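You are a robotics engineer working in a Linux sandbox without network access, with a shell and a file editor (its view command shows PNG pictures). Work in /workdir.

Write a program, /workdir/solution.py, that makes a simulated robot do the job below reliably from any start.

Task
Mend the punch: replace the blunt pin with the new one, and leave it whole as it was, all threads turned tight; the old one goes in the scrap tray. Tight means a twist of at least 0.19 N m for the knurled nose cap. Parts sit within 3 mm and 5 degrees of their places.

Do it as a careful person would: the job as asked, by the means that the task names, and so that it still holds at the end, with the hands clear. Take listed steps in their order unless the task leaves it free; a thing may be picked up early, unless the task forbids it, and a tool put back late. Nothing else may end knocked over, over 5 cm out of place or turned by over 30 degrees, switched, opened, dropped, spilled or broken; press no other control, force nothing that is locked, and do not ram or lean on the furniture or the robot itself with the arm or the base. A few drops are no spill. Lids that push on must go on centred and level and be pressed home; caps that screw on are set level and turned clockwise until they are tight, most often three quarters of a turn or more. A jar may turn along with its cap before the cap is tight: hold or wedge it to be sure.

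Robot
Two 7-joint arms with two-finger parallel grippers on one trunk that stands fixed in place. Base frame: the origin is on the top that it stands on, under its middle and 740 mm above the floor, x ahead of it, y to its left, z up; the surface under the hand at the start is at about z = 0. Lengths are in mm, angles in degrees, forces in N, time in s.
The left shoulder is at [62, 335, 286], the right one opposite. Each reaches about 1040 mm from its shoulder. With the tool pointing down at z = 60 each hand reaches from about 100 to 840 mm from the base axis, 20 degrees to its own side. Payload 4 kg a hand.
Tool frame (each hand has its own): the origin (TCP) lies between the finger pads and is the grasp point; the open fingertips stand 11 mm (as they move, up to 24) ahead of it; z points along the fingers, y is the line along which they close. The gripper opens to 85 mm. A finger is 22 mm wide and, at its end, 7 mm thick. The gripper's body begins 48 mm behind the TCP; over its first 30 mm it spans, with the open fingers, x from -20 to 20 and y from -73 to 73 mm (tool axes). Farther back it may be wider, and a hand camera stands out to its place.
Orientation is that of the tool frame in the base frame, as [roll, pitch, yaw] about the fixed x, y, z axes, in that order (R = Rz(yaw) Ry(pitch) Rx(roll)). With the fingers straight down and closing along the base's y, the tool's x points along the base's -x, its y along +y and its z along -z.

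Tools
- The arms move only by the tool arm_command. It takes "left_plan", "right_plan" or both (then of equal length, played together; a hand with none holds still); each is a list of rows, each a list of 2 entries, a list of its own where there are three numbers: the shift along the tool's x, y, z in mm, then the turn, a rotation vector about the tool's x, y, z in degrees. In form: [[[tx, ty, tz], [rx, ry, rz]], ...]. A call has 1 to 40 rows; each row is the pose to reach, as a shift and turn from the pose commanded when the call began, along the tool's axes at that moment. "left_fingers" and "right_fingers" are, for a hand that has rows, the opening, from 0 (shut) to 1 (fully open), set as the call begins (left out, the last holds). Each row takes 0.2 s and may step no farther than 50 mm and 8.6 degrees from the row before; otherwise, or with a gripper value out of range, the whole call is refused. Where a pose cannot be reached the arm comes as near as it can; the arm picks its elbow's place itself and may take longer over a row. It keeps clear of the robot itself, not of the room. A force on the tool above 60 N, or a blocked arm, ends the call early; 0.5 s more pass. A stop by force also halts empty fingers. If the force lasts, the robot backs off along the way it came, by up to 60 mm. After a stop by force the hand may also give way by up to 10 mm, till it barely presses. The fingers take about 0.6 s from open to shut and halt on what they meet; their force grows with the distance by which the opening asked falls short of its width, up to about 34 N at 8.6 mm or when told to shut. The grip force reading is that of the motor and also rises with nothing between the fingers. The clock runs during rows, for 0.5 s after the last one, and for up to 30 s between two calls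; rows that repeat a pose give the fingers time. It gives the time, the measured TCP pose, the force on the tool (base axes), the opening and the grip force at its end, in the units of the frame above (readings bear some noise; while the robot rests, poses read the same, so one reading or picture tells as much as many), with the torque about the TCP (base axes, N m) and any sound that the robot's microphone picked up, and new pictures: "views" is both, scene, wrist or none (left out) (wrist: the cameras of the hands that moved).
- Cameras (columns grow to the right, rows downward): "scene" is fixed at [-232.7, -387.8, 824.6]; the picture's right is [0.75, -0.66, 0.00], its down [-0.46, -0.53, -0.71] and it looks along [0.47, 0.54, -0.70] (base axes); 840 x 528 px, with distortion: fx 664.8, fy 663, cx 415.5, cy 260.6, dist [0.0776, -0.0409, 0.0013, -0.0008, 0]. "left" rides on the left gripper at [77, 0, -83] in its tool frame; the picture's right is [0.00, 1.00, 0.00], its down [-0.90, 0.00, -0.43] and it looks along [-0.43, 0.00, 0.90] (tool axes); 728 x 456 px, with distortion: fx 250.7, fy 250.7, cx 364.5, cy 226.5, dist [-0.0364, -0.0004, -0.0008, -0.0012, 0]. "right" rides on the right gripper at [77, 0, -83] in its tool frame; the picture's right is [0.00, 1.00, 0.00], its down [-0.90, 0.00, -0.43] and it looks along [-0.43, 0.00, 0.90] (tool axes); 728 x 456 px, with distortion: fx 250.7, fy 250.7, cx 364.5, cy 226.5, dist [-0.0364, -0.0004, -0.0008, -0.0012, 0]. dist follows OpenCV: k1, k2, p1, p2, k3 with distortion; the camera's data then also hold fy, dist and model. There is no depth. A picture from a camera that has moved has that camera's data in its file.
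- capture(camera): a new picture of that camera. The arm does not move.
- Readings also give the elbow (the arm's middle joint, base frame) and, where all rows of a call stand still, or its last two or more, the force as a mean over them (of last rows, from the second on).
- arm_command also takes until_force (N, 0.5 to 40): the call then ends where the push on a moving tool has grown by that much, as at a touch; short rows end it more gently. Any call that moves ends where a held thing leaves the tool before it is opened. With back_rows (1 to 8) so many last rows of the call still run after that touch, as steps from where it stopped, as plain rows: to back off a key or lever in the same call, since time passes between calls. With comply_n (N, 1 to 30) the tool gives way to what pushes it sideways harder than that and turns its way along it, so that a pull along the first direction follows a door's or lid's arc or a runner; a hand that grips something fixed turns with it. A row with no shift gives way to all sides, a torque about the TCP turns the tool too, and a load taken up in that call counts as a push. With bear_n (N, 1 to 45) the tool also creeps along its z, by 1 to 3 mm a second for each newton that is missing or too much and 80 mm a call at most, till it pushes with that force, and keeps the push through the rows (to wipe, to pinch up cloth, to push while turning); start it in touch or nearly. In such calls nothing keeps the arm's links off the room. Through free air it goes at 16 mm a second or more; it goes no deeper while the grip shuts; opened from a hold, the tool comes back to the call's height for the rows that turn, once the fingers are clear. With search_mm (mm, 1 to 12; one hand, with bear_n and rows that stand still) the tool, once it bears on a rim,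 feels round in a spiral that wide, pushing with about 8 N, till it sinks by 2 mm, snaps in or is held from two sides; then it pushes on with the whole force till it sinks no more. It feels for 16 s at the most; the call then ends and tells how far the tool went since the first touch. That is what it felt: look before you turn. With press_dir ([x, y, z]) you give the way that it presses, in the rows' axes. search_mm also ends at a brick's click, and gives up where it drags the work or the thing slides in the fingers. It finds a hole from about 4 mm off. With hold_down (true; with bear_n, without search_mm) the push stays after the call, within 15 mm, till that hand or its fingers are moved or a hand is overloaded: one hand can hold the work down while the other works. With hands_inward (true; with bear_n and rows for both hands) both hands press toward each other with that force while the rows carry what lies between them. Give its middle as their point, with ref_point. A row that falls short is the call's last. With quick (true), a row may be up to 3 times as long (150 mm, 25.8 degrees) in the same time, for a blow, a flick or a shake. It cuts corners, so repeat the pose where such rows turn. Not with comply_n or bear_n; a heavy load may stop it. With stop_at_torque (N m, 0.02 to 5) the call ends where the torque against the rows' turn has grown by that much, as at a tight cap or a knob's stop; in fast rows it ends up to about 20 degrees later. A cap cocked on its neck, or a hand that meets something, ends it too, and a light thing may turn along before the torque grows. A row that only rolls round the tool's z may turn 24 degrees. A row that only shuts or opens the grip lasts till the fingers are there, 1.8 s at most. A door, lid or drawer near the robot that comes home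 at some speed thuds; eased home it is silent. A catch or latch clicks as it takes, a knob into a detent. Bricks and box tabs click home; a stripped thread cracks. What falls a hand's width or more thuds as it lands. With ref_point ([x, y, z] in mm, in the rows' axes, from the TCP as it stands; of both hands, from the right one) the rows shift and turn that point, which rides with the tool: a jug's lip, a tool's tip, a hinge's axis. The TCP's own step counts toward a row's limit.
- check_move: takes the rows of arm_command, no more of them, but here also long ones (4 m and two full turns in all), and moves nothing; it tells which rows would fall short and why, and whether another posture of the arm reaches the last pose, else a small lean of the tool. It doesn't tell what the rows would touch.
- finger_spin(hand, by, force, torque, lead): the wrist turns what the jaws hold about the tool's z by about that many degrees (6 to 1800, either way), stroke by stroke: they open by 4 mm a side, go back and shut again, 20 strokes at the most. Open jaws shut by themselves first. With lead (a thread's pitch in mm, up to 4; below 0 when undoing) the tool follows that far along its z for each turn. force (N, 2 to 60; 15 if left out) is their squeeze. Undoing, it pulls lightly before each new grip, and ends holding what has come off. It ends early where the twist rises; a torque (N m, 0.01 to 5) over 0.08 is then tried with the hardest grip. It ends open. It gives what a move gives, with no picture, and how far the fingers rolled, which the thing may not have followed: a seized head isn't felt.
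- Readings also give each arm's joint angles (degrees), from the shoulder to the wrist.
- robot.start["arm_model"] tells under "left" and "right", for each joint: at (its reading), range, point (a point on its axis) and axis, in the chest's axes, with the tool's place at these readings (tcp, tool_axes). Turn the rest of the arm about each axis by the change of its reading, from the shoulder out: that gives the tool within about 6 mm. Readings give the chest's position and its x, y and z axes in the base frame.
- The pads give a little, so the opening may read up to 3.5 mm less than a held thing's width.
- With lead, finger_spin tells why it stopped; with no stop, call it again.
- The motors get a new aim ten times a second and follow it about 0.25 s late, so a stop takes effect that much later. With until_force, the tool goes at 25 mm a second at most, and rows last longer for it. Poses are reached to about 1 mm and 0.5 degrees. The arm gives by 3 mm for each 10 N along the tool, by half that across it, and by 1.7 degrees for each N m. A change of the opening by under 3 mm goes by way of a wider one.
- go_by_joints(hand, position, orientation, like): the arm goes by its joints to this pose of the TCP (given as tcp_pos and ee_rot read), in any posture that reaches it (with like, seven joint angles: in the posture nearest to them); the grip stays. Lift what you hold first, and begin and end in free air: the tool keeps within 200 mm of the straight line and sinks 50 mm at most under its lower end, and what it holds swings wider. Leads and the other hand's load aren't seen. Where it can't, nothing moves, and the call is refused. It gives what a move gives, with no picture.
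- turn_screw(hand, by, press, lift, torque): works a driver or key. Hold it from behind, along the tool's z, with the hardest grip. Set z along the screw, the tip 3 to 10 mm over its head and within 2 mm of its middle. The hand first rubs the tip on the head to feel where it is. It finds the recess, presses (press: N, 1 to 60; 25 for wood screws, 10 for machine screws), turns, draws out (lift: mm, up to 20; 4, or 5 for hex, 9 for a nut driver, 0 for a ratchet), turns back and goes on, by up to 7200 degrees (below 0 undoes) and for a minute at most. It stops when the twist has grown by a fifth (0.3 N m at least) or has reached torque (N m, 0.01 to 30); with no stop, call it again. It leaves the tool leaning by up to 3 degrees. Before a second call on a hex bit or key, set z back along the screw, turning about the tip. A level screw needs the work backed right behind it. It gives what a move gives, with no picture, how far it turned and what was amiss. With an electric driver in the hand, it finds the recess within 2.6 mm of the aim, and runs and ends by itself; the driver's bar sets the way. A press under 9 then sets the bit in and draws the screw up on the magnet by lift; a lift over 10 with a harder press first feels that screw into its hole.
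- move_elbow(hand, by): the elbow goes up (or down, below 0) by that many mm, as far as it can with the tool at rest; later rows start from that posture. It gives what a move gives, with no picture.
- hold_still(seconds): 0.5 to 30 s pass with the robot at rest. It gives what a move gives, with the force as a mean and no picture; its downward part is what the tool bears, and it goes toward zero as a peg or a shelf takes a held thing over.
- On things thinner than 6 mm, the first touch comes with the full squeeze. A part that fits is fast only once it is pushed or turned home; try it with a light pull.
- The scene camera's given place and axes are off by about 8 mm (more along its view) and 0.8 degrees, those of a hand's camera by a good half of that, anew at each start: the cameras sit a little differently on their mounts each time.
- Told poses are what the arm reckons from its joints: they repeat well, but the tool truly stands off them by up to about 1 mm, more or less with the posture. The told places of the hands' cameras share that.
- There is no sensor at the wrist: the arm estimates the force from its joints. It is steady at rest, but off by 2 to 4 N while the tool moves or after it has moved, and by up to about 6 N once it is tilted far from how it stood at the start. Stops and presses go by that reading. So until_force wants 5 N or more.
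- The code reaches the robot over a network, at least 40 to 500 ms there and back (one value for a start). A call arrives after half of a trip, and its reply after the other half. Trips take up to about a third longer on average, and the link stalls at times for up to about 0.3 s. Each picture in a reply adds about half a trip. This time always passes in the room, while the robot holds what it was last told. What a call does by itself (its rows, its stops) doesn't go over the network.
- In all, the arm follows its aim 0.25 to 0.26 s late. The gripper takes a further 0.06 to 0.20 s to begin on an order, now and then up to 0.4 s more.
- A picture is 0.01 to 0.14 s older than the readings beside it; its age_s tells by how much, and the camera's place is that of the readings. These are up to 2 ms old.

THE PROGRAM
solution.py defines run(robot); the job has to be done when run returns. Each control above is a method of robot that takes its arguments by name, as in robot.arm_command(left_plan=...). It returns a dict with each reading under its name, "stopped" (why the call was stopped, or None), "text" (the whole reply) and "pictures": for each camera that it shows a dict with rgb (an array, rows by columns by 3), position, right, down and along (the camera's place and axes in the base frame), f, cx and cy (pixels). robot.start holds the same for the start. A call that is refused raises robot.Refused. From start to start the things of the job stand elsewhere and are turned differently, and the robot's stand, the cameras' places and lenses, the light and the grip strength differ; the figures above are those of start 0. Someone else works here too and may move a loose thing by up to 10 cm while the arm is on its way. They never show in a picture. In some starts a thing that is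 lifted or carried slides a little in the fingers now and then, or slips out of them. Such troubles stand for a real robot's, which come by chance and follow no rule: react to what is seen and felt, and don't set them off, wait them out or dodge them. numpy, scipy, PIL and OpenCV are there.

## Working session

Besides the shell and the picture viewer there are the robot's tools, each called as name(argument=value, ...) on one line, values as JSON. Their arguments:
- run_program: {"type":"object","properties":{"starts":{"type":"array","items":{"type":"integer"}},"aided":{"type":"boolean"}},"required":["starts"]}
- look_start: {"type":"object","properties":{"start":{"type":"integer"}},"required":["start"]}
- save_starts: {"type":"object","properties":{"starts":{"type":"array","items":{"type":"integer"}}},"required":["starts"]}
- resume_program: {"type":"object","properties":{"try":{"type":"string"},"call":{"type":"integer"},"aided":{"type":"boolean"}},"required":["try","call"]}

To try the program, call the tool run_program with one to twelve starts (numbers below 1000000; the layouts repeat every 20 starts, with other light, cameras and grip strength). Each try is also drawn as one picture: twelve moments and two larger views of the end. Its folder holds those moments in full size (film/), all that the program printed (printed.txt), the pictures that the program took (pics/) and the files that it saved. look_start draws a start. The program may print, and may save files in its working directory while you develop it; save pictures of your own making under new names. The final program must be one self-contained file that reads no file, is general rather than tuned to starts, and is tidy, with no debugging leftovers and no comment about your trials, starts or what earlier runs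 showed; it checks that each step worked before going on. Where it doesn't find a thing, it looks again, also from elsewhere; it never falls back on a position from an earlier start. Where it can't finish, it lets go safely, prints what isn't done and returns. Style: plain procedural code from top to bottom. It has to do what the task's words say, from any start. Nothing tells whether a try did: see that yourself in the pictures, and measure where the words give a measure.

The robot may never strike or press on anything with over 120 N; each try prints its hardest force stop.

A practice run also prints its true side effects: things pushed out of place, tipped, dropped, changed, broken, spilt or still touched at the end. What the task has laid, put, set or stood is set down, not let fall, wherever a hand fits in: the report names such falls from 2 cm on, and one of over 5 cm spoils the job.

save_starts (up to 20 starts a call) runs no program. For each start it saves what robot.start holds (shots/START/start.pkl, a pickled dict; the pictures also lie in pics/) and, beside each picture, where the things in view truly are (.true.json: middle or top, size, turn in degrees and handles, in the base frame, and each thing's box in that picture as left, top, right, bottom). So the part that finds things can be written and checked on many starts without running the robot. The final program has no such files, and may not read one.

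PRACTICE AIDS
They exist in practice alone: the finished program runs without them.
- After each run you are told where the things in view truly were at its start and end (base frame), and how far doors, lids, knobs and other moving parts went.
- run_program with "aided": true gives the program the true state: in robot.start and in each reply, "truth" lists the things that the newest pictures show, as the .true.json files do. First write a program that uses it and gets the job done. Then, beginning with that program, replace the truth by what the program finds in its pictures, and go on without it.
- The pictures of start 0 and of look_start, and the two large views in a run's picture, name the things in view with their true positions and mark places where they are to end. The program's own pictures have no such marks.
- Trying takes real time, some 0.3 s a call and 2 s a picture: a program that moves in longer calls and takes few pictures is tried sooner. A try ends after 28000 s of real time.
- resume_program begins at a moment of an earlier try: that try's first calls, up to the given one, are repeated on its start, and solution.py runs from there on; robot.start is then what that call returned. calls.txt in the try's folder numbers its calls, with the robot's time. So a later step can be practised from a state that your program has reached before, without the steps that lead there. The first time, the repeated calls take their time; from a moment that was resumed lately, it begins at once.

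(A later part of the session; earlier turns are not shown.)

View /workdir/tmp/m0.png

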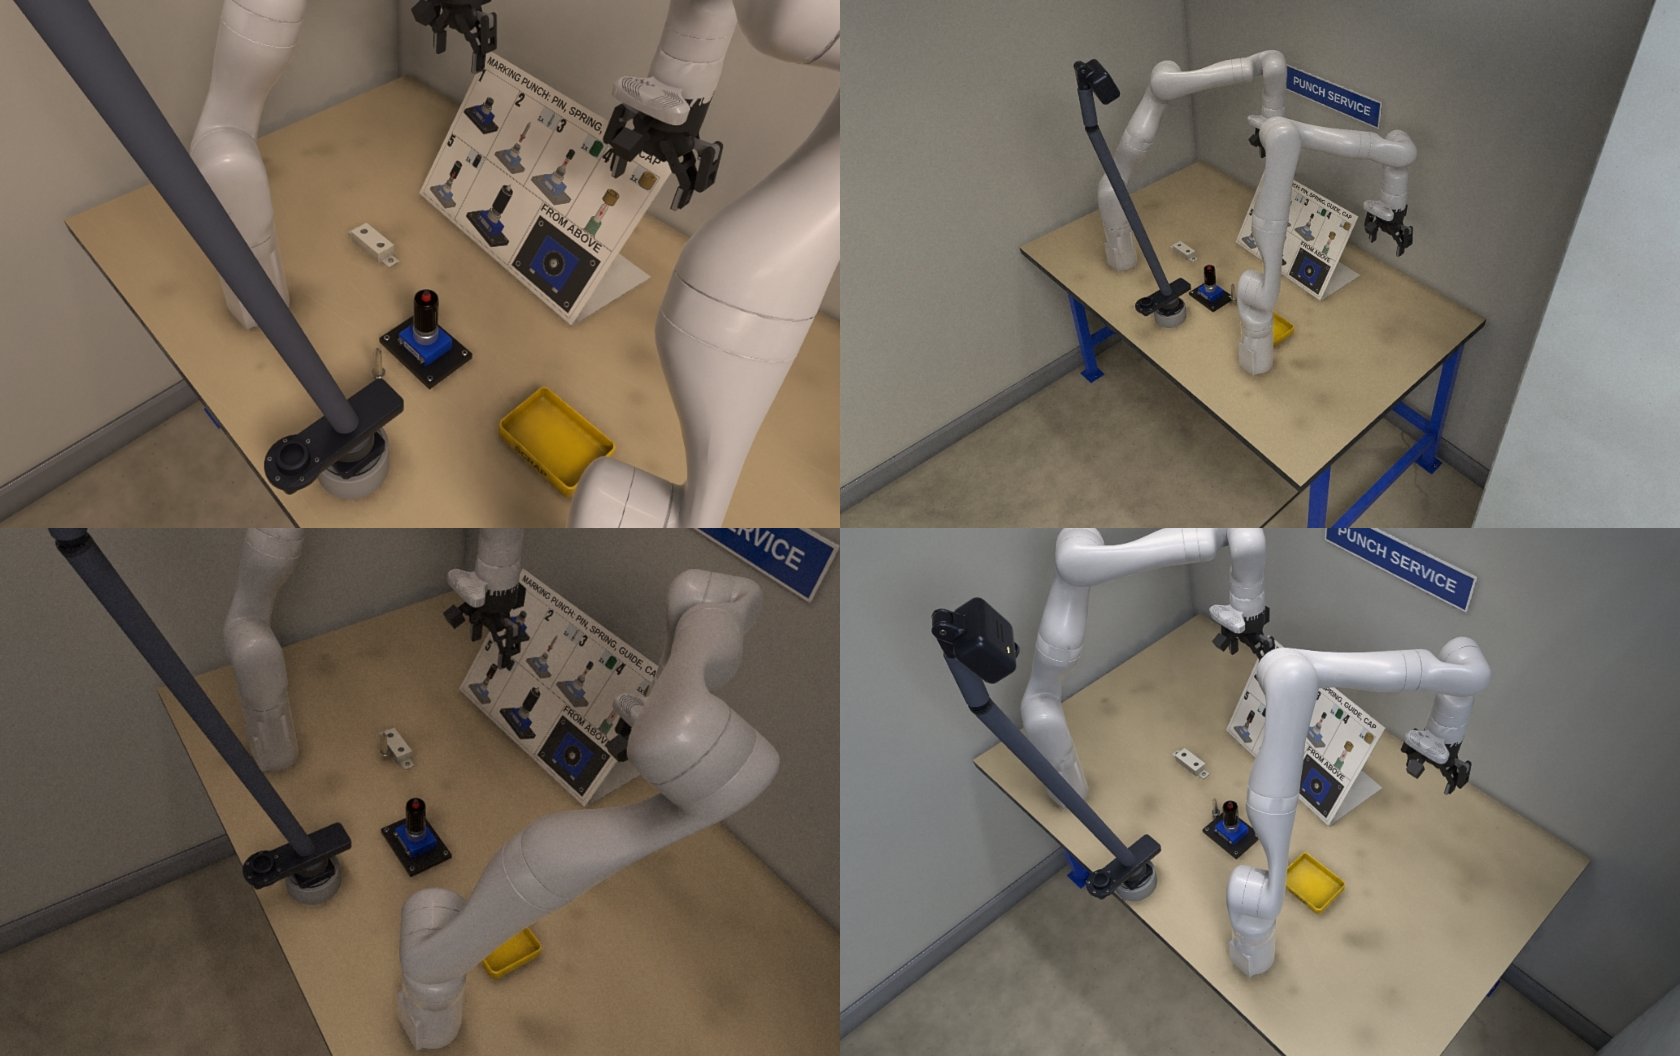

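View /workdir/tmp/m2.png

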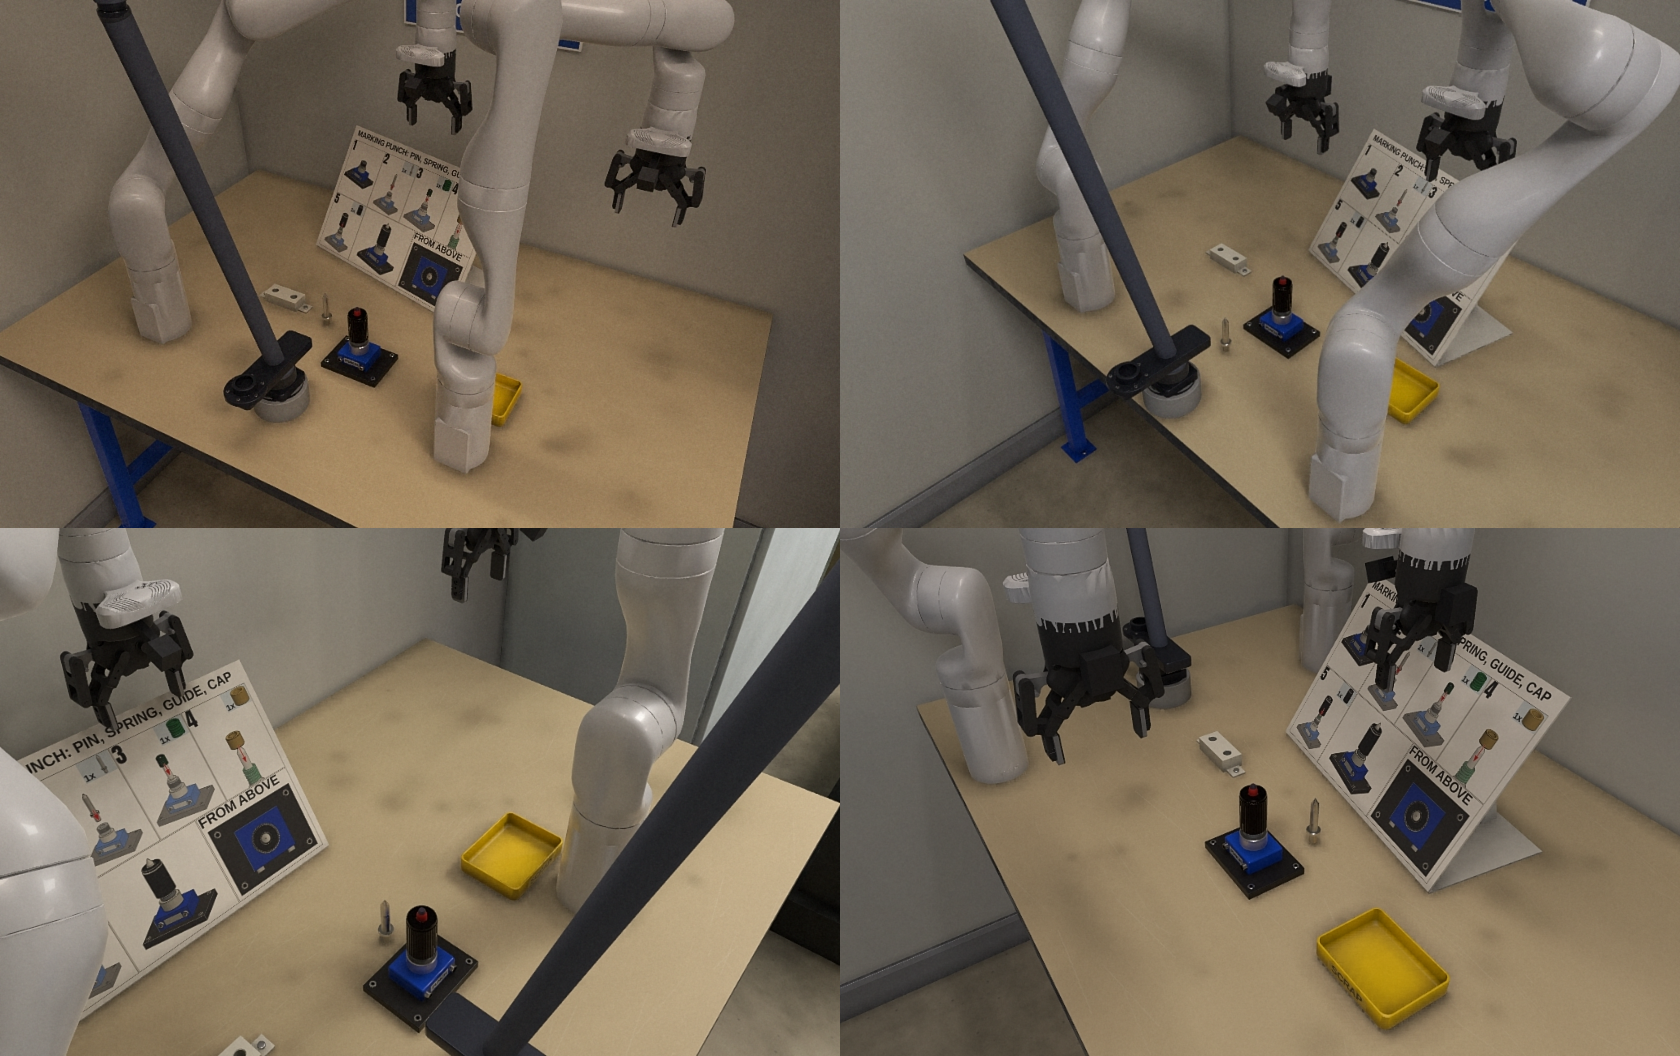

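View /workdir/tmp/m4.png

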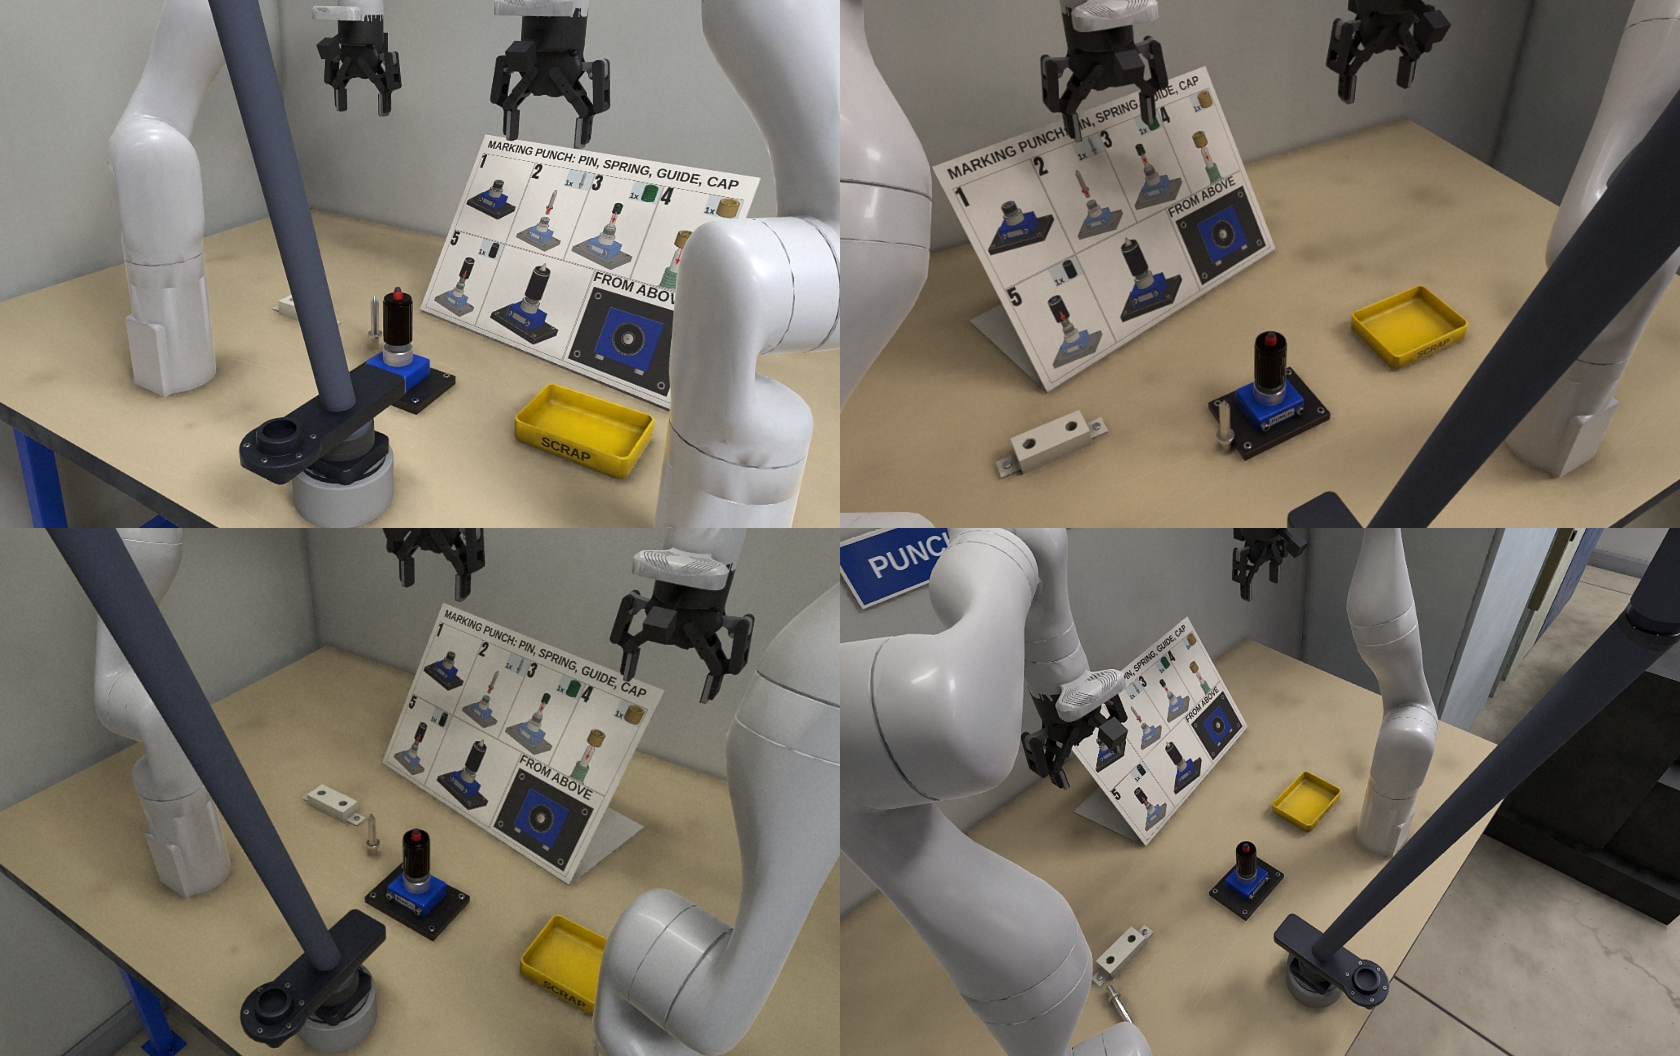

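```bash
cd /workdir; cat > lib0.py <<'E'
import numpy as np, cv2, math
from scipy.spatial.transform import Rotation as Rot

def rpy(v): return Rot.from_euler('xyz', v, degrees=True).as_matrix()
def down(yaw):
    "tool straight down; camera side (tool x) points at base angle yaw"
    c,s=math.cos(math.radians(yaw)),math.sin(math.radians(yaw))
    return np.array([[c,s,0],[s,-c,0],[0,0,-1.]])
class S: pass
def pose(hand): return np.array(S.last[hand+'_tcp_pos'],float), rpy(S.last[hand+'_ee_rot'])
def rows_to(p0,R0,p1,R1,step=40,ang=8):
    d=R0.T@(np.array(p1,float)-p0); rv=Rot.from_matrix(R0.T@R1).as_rotvec(degrees=True)
    n=max(1,int(math.ceil(max(np.linalg.norm(d)/step,np.linalg.norm(rv)/ang))))
    return [[(d*k/n).tolist(),(rv*k/n).tolist()] for k in range(1,n+1)]
def move(hand,p,R=None,step=40,ang=8,fingers=None,**kw):
    p0,R0=pose(hand)
    if R is None: R=R0
    a={hand+'_plan':rows_to(p0,R0,p,R,step,ang)}
    if fingers is not None: a[hand+'_fingers']=fingers
    S.last=S.robot.arm_command(**a,**kw)
    r=S.last
    print('move',hand,np.round(p,1),'->',r[hand+'_tcp_pos'],r[hand+'_ee_rot'],'F',r[hand+'_contact_force'],'T',r[hand+'_wrist_torque'],'gap',r[hand+'_finger_gap'],r['stopped'])
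    return r
def look_pose(cam,target,yaw_hint=None):
    "tool pose which puts the camera at cam, looking at target"
    a=np.array(target,float)-cam; a/=np.linalg.norm(a)
    r=np.cross(a,[0,0,1.]); r/=np.linalg.norm(r); r=-r
    d=np.cross(a,r)
    C=np.array([[0,1,0],[-.902,0,-.432],[-.432,0,.902]]).T
    R=np.array([r,d,a]).T@C.T
    R=Rot.from_matrix(R).as_matrix()
    return np.array(cam)-R@np.array([77,0,-83.]),R
E
cat > tmp/e1.py <<'E'
def run(robot):
    S.robot=robot; S.last=robot.start
    print(robot.start['text'])
    move('left',[420,350,330])
    move('right',[400,-250,330])
    for cam,t in [([300,160,300],[500,160,133]),([350,260,260],[510,260,150]),([350,160,260],[510,160,150]),([350,60,260],[510,60,150])]:
        p,R=look_pose(np.array(cam,float),t)
        print(p,R)
        r=move('left',p,R,views='wrist')
    print(r['text'])
    move('left',[300,200,300],down(180))
    move('left',[203,80,250],down(180),views='both')
    move('left',[203,80,180],down(180),views='wrist')
    move('left',[203,80,160],down(180),views='wrist')
    move('left',[203,80,160],down(90),views='wrist')
    move('left',[203,40,160],down(90),views='wrist')
    move('left',[203,0,160],down(90),views='both')
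    move('left',[250,250,160],down(90),views='wrist')
    move('left',[250,250,80],down(90),views='wrist')
    r=robot.capture(camera='left'); print(r['text'], r.keys())
    r=robot.check_move(left_plan=[[[0,0,-100],[0,0,0]],[[0,0,-1500],[0,0,0]]]); print(r)
E
cat lib0.py tmp/e1.py > solution.py
```

```text
(no output)
```

run_program(starts=[0], aided=true)

```text
start 0: the program ran to its end; ended at 31 s after 17 calls; force stops 0; side effects: none; picture: runs/002_start0/film.png
truly, at the start (base frame, mm): new pin middle [112.0, 82.0, 40.0], turned -89.0 degrees; knurled nose cap middle [203.0, 80.0, 94.0], turned -90.0 degrees; blunt pin middle [203.0, 80.0, 97.0], turned -90.0 degrees; scrap tray top [228.0, -160.0, 4.0], turned -90.0 degrees; marking punch leaflet middle [528.0, 160.0, 133.0], turned -96.0 degrees; scrap tray middle [228.0, -160.0, 14.0], turned -90.0 degrees
truly, at the end (base frame, mm): new pin middle [112.0, 82.0, 40.0], turned -89.0 degrees; knurled nose cap middle [203.0, 80.0, 94.0], turned -90.0 degrees; blunt pin middle [203.0, 80.0, 97.0], turned -90.0 degrees; scrap tray top [228.0, -160.0, 4.0], turned -90.0 degrees; marking punch leaflet middle [528.0, 160.0, 133.0], turned -96.0 degrees; scrap tray middle [228.0, -160.0, 14.0], turned -90.0 degrees
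gles: [2.2, 6.2, -12.2, 95.8, 1.3, 78.2, 165.5]
right_elbow: [104.2, -334.0, 704.0]
left joints allow a turn about the tool's z of: [360.0, -20.0]
chest position: [-0.0, -0.2, 286.0]
chest axes: [[1.0, 0.0, 0.0], [0.0, 1.0, 0.0], [0.0, 0.0, 1.0]]
move left [300 200 300] -> [300.3, 200.5, 299.2] [-179.5, 0.1, -179.7] F [-1.9, -1.1, -0.5] T [0.07, -0.46, 0.07] gap 85.2 None
move left [203  80 250] -> [221.8, 104.1, 259.9] [-180.0, -0.2, 179.8] F [0.5, 0.8, -0.5] T [-0.19, 0.07, 0.03] gap 85.2 None
move left [203  80 180] -> [221.2, 103.3, 257.7] [-180.0, -0.3, 179.8] F [0.5, 0.1, -0.2] T [-0.12, 0.08, 0.11] gap 85.2 None
move left [203  80 160] -> [221.2, 103.2, 257.8] [-180.0, -0.3, 179.8] F [0.5, 0.3, 0.3] T [-0.15, 0.1, 0.11] gap 85.2 None
move left [203  80 160] -> [204.0, 79.6, 160.3] [-179.9, 0.1, 89.9] F [-0.2, 0.2, 1.2] T [-0.18, -0.06, 0.04] gap 85.2 None
move left [203  40 160] -> [202.3, 39.5, 159.4] [179.6, -0.4, 90.0] F [0.0, -0.4, -0.7] T [-0.12, -0.15, 0.03] gap 85.2 None
move left [203   0 160] -> [203.4, 0.8, 160.3] [180.0, 0.0, 90.0] F [0.6, -0.1, -0.6] T [-0.15, 0.12, 0.02] gap 85.2 None
move left [250 250 160] -> [248.5, 250.1, 158.3] [-179.9, 0.6, 90.0] F [-0.9, 0.1, -0.1] T [-0.11, -0.11, 0.11] gap 85.2 None
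move left [250 250  80] -> [250.5, 249.9, 117.1] [-179.8, 0.0, 90.0] F [-0.9, -0.1, -1.1] T [-0.22, -0.1, 0.05] gap 85.2 None
taken dict_keys(['stopped', 'text', 'taken', 'truth', 'pictures'])
{'stopped': None, 'text': 'left hand would fall short: row 2 (row 2: joint 6 at its end (1 is at the shoulder); short by 1083.0 mm and 0.0 degrees; no clear posture reaches the last pose from here)', 'left hand would fall short': 'row 2 (row 2: joint 6 at its end (1 is at the shoulder); short by 1083.0 mm and 0.0 degrees; no clear posture reaches the last pose from here)', 'truth': [{'name': 'new pin', 'centre': [112.0, 82.0, 40.0], 'size': [21.0, 21.0, 80.0], 'yaw': -89.0, 'tilt': 0, 'foot_top_z': [0.0, 80.0]}, {'name': 'knurled nose cap', 'centre': [203.0, 80.0, 94.0], 'size': [37.0, 37.0, 58.0], 'yaw': -90.0, 'tilt': 0, 'foot_top_z': [65.0, 123.0]}, {'name': 'scrap tray', 'top': [228.0, -160.0, 4.0], 'size': [120.0, 90.0], 'yaw': -90.0}, {'name': 'marking punch leaflet', 'centre': [528.0, 160.0, 133.0], 'size': [420.0, 193.0, 265.0], 'yaw': -96.0, 'tilt': 0, 'foot_top_z': [0.0, 265.0]}, {'name': 'scrap tray', 'centre': [228.0, -160.0, 14.0], 'size': [130.0, 100.0, 28.0], 'yaw': -90.0, 'tilt': 0, 'foot_top_z': [0.0, 28.0]}], 'pictures': {}}
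```

```bash
cd /workdir; ls runs/002_start0 runs/002_start0/pics; cat runs/002_start0/printed.txt; cat runs/002_start0/calls.txt | cut -c1-200
```

```text
runs/002_start0:
calls.txt
film
film.png
pics
printed.txt
solution.py

runs/002_start0/pics:
000_left.json
000_left.png
000_right.json
000_right.png
000_scene.json
000_scene.png
003_left.json
003_left.png
005_left.json
005_left.png
006_left.json
006_left.png
007_left.json
007_left.png
010_left.json
010_left.png
010_scene.json
010_scene.png
011_left.json
011_left.png
012_left.json
012_left.png
013_left.json
013_left.png
015_left.json
015_left.png
016_left.json
016_left.png
016_scene.json
016_scene.png
017_left.json
017_left.png
018_left.json
018_left.png
020_left.json
020_left.png
clock: 0.0
left_tcp_pos: [515.6, 350.8, 287.5]
left_ee_rot: [180.0, 0.0, 180.0]
left_contact_force: [0.0, 0.0, 0.0]
left_wrist_torque: [0.0, 0.0, 0.0]
left_finger_gap: 85.2
left_grip_force: 0.0
left_joint angles: [20.7, 22.9, 34.9, 84.8, -13.2, 76.4, -164.8]
left_elbow: [218.9, 277.0, 672.1]
right_tcp_pos: [453.3, -72.9, 290.8]
right_ee_rot: [180.0, 0.0, -179.9]
right_contact_force: [0.0, 0.0, 0.0]
right_wrist_torque: [0.0, 0.0, 0.0]
right_finger_gap: 85.2
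right_grip_force: 0.1
right_joint angles: [22.7, 24.0, -15.9, 80.0, 6.6, 76.9, 141.4]
right_elbow: [218.8, -269.9, 671.0]
chest position: [-0.0, -0.2, 286.0]
chest axes: [[1.0, -0.0002, 0.0], [0.0002, 1.0, 0.0], [0.0, 0.0, 1.0]]
move left [420 350 330] -> [419.1, 350.2, 329.7] [-180.0, 0.3, 180.0] F [0.5, 0.6, 0.1] T [-0.11, 0.02, -0.1] gap 85.2 None
move right [ 400 -250  330] -> [400.2, -250.0, 330.6] [179.9, 0.0, -179.9] F [1.7, 0.8, 0.3] T [-0.05, 0.34, -0.02] gap 85.2 None
[404.52205131 160.         256.48976225] [[-0.90962301  0.          0.4154347 ]
 [ 0.          1.          0.        ]
 [-0.4154347   0.         -0.90962301]]
move left [404.5 160.  256.5] -> [404.8, 160.6, 257.1] [179.5, 24.7, 179.9] F [1.6, 1.1, -0.3] T [-0.3, 0.09, -0.32] gap 85.2 None
[458.12556304 260.         226.43122557] [[-0.86689629  0.          0.49848854]
 [ 0.          1.          0.        ]
 [-0.49848854  0.         -0.86689629]]
move left [458.1 260.  226.4] -> [458.1, 259.2, 225.2] [-179.5, 29.6, -179.7] F [1.3, 0.7, 0.4] T [-0.3, 0.1, -0.08] gap 85.2 None
[458.12556304 160.         226.43122557] [[-0.86689629  0.          0.49848854]
 [ 0.          1.          0.        ]
 [-0.49848854  0.         -0.86689629]]
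move left [458.1 160.  226.4] -> [458.4, 159.9, 226.3] [179.8, 30.0, 179.7] F [0.2, 1.6, 0.2] T [-0.22, -0.01, -0.25] gap 85.2 None
[458.12556304  60.         226.43122557] [[-0.86689629  0.          0.49848854]
 [ 0.          1.          0.        ]
 [-0.49848854  0.         -0.86689629]]
move left [458.1  60.  226.4] -> [457.8, 60.5, 226.8] [179.7, 30.1, 179.8] F [1.3, 0.6, -0.5] T [0.03, 0.21, -0.2] gap 85.2 None
clock: 11.9
left_tcp_pos: [457.8, 60.5, 226.8]
left_ee_rot: [179.7, 30.1, 179.8]
left_contact_force: [1.3, 0.6, -0.5]
left_wrist_torque: [0.03, 0.21, -0.2]
left_finger_gap: 85.2
left_grip_force: 0.2
left_joint angles: [103.4, 49.1, 97.0, 114.0, -55.7, 49.9, -167.9]
left_elbow: [-2.0, 12.9, 556.1]
right_tcp_pos: [400.2, -250.0, 330.5]
right_ee_rot: [180.0, 0.0, -179.9]
right_contact_force: [1.4, 0.9, 0.3]
right_wrist_torque: [0.02, 0.13, 0.09]
right_finger_gap: 85.2
right_grip_force: 0.1
right_joint angles: [2.2, 6.2, -12.2, 95.8, 1.3, 78.2, 165.5]
right_elbow: [104.2, -334.0, 704.0]
left joints allow a turn about the tool's z of: [360.0, -20.0]
chest position: [-0.0, -0.2, 286.0]
chest axes: [[1.0, 0.0, 0.0], [0.0, 1.0, 0.0], [0.0, 0.0, 1.0]]
move left [300 200 300] -> [300.3, 200.5, 299.2] [-179.5, 0.1, -179.7] F [-1.9, -1.1, -0.5] T [0.07, -0.46, 0.07] gap 85.2 None
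move left [203  80 250] -> [221.8, 104.1, 259.9] [-180.0, -0.2, 179.8] F [0.5, 0.8, -0.5] T [-0.19, 0.07, 0.03] gap 85.2 None
move left [203  80 180] -> [221.2, 103.3, 257.7] [-180.0, -0.3, 179.8] F [0.5, 0.1, -0.2] T [-0.12, 0.08, 0.11] gap 85.2 None
move left [203  80 160] -> [221.2, 103.2, 257.8] [-180.0, -0.3, 179.8] F [0.5, 0.3, 0.3] T [-0.15, 0.1, 0.11] gap 85.2 None
move left [203  80 160] -> [204.0, 79.6, 160.3] [-179.9, 0.1, 89.9] F [-0.2, 0.2, 1.2] T [-0.18, -0.06, 0.04] gap 85.2 None
move left [203  40 160] -> [202.3, 39.5, 159.4] [179.6, -0.4, 90.0] F [0.0, -0.4, -0.7] T [-0.12, -0.15, 0.03] gap 85.2 None
move left [203   0 160] -> [203.4, 0.8, 160.3] [180.0, 0.0, 90.0] F [0.6, -0.1, -0.6] T [-0.15, 0.12, 0.02] gap 85.2 None
move left [250 250 160] -> [248.5, 250.1, 158.3] [-179.9, 0.6, 90.0] F [-0.9, 0.1, -0.1] T [-0.11, -0.11, 0.11] gap 85.2 None
move left [250 250  80] -> [250.5, 249.9, 117.1] [-179.8, 0.0, 90.0] F [-0.9, -0.1, -1.1] T [-0.22, -0.1, 0.05] gap 85.2 None
taken dict_keys(['stopped', 'text', 'taken', 'truth', 'pictures'])
{'stopped': None, 'text': 'left hand would fall short: row 2 (row 2: joint 6 at its end (1 is at the shoulder); short by 1083.0 mm and 0.0 degrees; no clear posture reaches the last pose from here)', 'left hand would fall short': 'row 2 (row 2: joint 6 at its end (1 is at the shoulder); short by 1083.0 mm and 0.0 degrees; no clear posture reaches the last pose from here)', 'truth': [{'name': 'new pin', 'centre': [112.0, 82.0, 40.0], 'size': [21.0, 21.0, 80.0], 'yaw': -89.0, 'tilt': 0, 'foot_top_z': [0.0, 80.0]}, {'name': 'knurled nose cap', 'centre': [203.0, 80.0, 94.0], 'size': [37.0, 37.0, 58.0], 'yaw': -90.0, 'tilt': 0, 'foot_top_z': [65.0, 123.0]}, {'name': 'scrap tray', 'top': [228.0, -160.0, 4.0], 'size': [120.0, 90.0],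 'yaw': -90.0}, {'name': 'marking punch leaflet', 'centre': [528.0, 160.0, 133.0], 'size': [420.0, 193.0, 265.0], 'yaw': -96.0, 'tilt': 0, 'foot_top_z': [0.0, 265.0]}, {'name': 'scrap tray', 'centre': [228.0, -160.0, 14.0], 'size': [130.0, 100.0, 28.0], 'yaw': -90.0, 'tilt': 0, 'foot_top_z': [0.0, 28.0]}], 'pictures': {}}
1 1.3 s arm_command
2 3.2 s arm_command
3 6.6 s arm_command
4 8.1 s arm_command
5 10.3 s arm_command
6 11.9 s arm_command
7 14.7 s arm_command
8 16.9 s arm_command
9 18.1 s arm_command
10 19.2 s arm_command
11 22.6 s arm_command
12 23.7 s arm_command
13 24.8 s arm_command
14 27.2 s arm_command
15 30.0 s arm_command
16 30.4 s capture
17 30.8 s check_move
```

View /workdir/runs/002_start0/film.png

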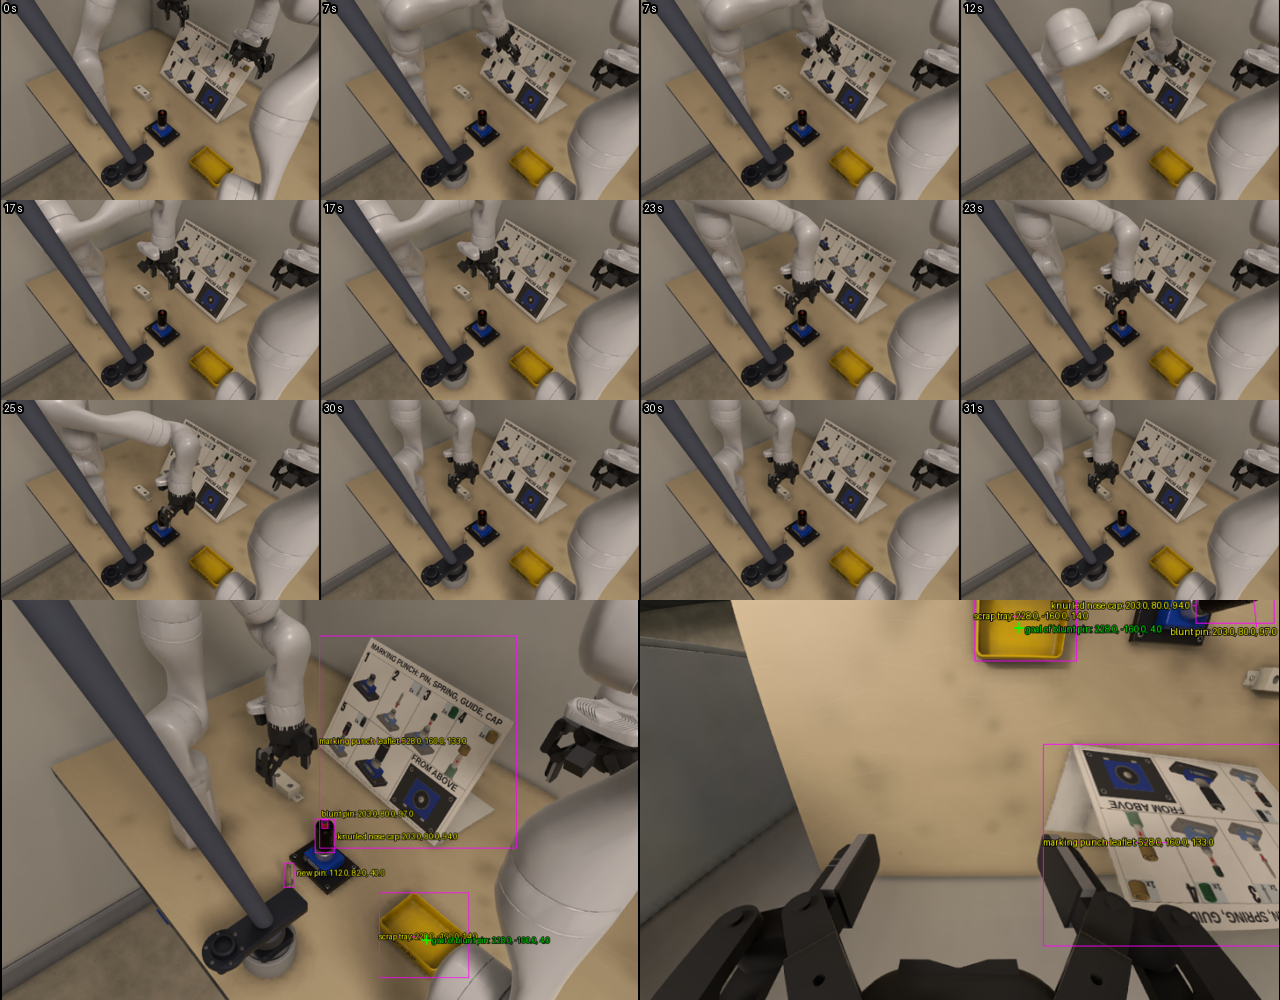

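```bash
cd /workdir; cat > tmp/mont.py <<'E'
import sys,cv2,numpy as np
out=sys.argv[1]; cols=int(sys.argv[2]); sc=float(sys.argv[3]); fs=sys.argv[4:]
ims=[]
for f in fs:
    crop=None
    if '@' in f: f,c=f.split('@'); crop=[int(x) for x in c.split(',')]
    im=cv2.imread(f)
    if crop: im=im[crop[1]:crop[3],crop[0]:crop[2]]
    im=cv2.resize(im,None,fx=sc,fy=sc,interpolation=cv2.INTER_CUBIC if sc>1 else cv2.INTER_AREA)
    cv2.putText(im,'/'.join(f.split('/')[1:]).replace('/pics','')[-32:],(3,14),0,0.45,(0,255,0),1)
    ims.append(im)
h=max(i.shape[0] for i in ims); w=max(i.shape[1] for i in ims)
rows=(len(ims)+cols-1)//cols
M=np.zeros((rows*h,cols*w,3),np.uint8)
for k,i in enumerate(ims): M[k//cols*h:k//cols*h+i.shape[0],k%cols*w:k%cols*w+i.shape[1]]=i
cv2.imwrite(out,M)
E
P=runs/002_start0/pics
python3 - <<'E'
import cv2,numpy as np
P='/workdir/runs/002_start0/pics/'
ims=[cv2.resize(cv2.imread(P+f)[::-1,::-1],None,fx=1.2,fy=1.2,interpolation=cv2.INTER_CUBIC) for f in ['003_left.png','005_left.png','006_left.png','007_left.png']]
cv2.imwrite('/workdir/tmp/v1.png',np.vstack([np.hstack(ims[:2]),np.hstack(ims[2:])]))
E
python3 tmp/mont.py tmp/v2.png 2 1.1 $P/010_left.png $P/013_left.png $P/015_left.png $P/016_left.png $P/017_left.png $P/018_left.png
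```

```text
(no output)
```

View /workdir/tmp/v1.png

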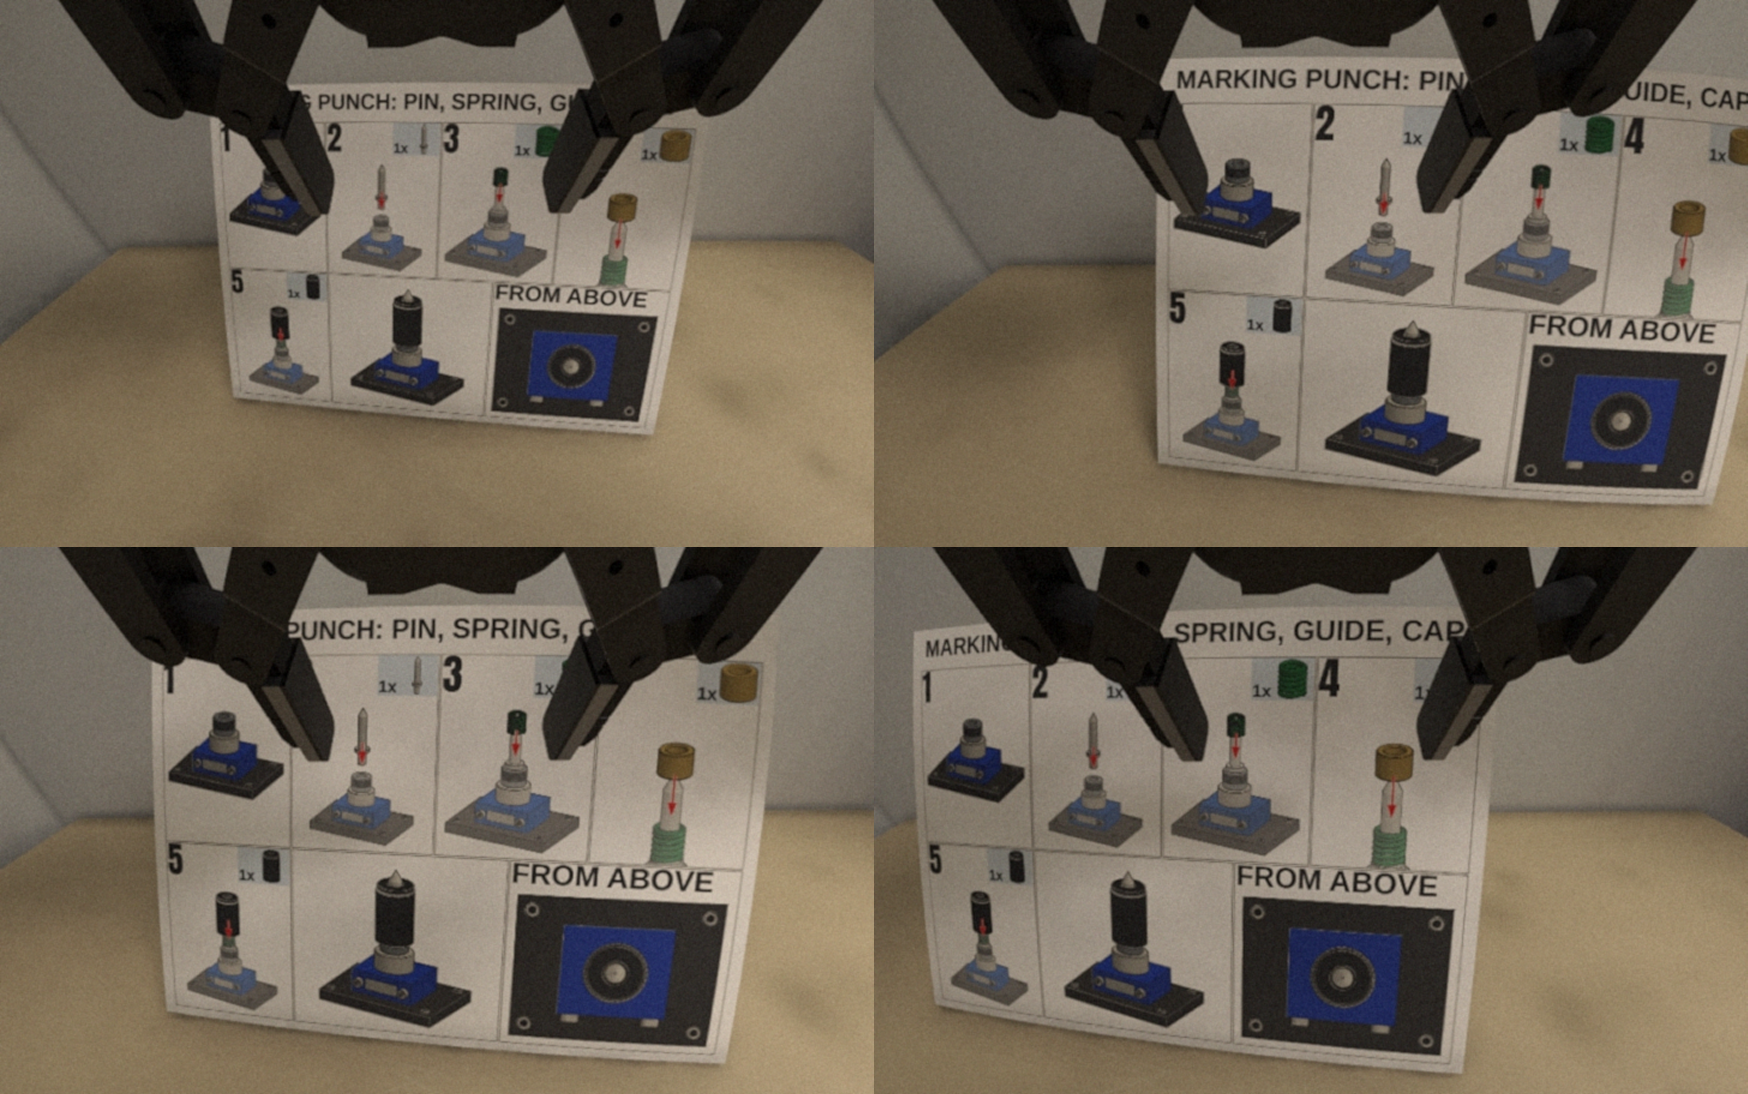

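View /workdir/tmp/v2.png

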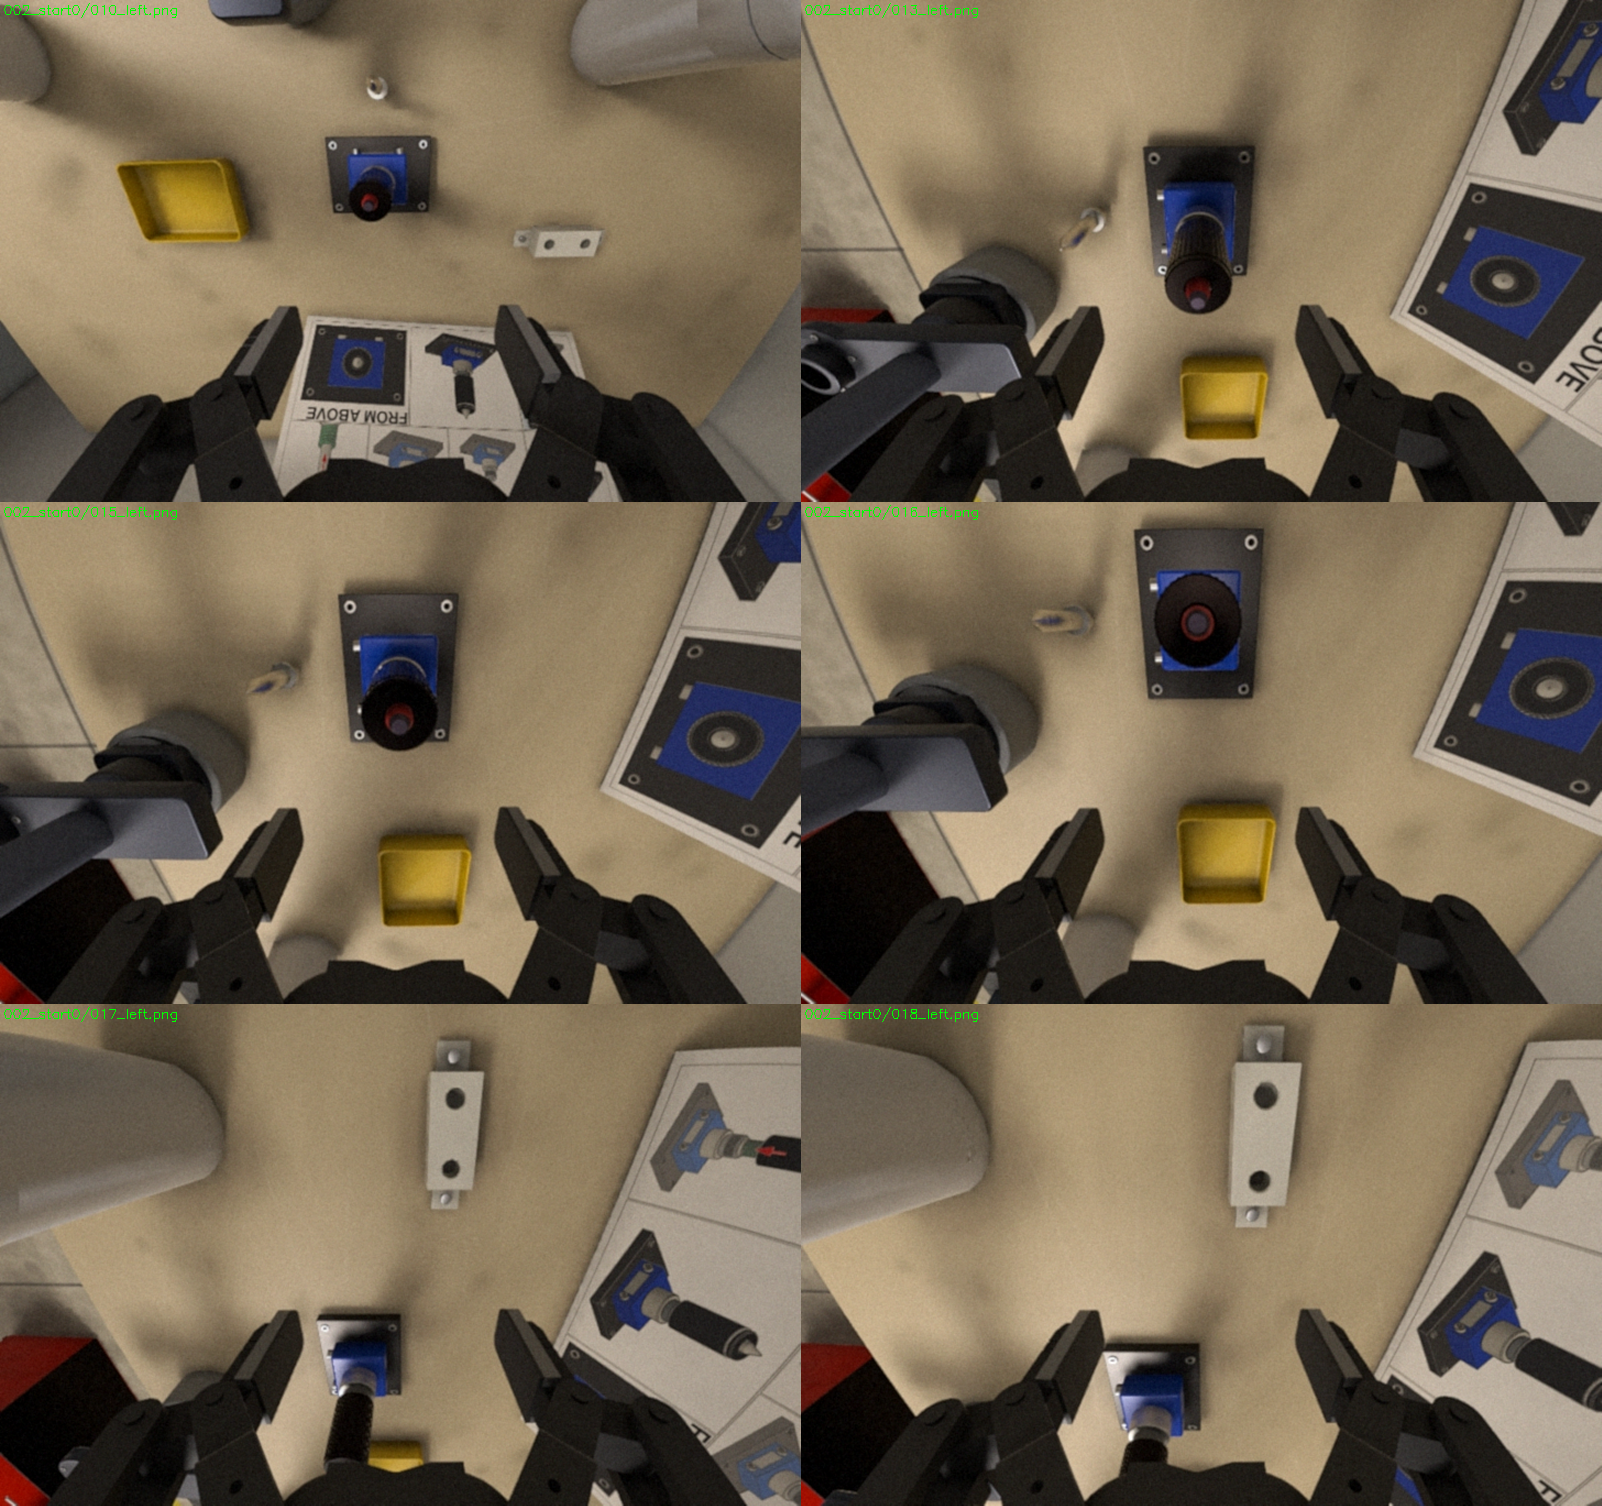

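```bash
cd /workdir; cat >> lib0.py <<'E'
def truth(r):
    for t in r.get('truth',[]):
        if 'leaflet' not in t['name'] and 'tray' not in t['name']: print('     T',t['name'],t.get('centre'),t['size'],t['yaw'],t.get('tilt'),t.get('foot_top_z'))
def brief(r,hand):
    print('\n'.join(l for l in r['text'].split('\n') if not l.startswith('chest') and not l.startswith('right' if hand=='left' else 'left')))
def fine(hand,p,R,**kw):
    move(hand,p,R,**kw)
E
cat > tmp/e2.py <<'E'
def run(robot):
    S.robot=robot; S.last=robot.start
    h='left'
    move('left',[420,350,330])
    move('right',[400,-250,330])
    r=move(h,[300,150,250],down(90)); brief(r,h)
    r=move(h,[203,80,180],down(45)); brief(r,h)
    r=move(h,[203,80,108],down(45),step=15,views='both'); truth(r)
    for k in range(4):
        r=S.last=robot.finger_spin(hand=h,by=-360,force=30,lead=-2); brief(r,h)
        r=robot.capture(camera=h); truth(r)
E
cat lib0.py tmp/e2.py > solution.py
```

```text
(no output)
```

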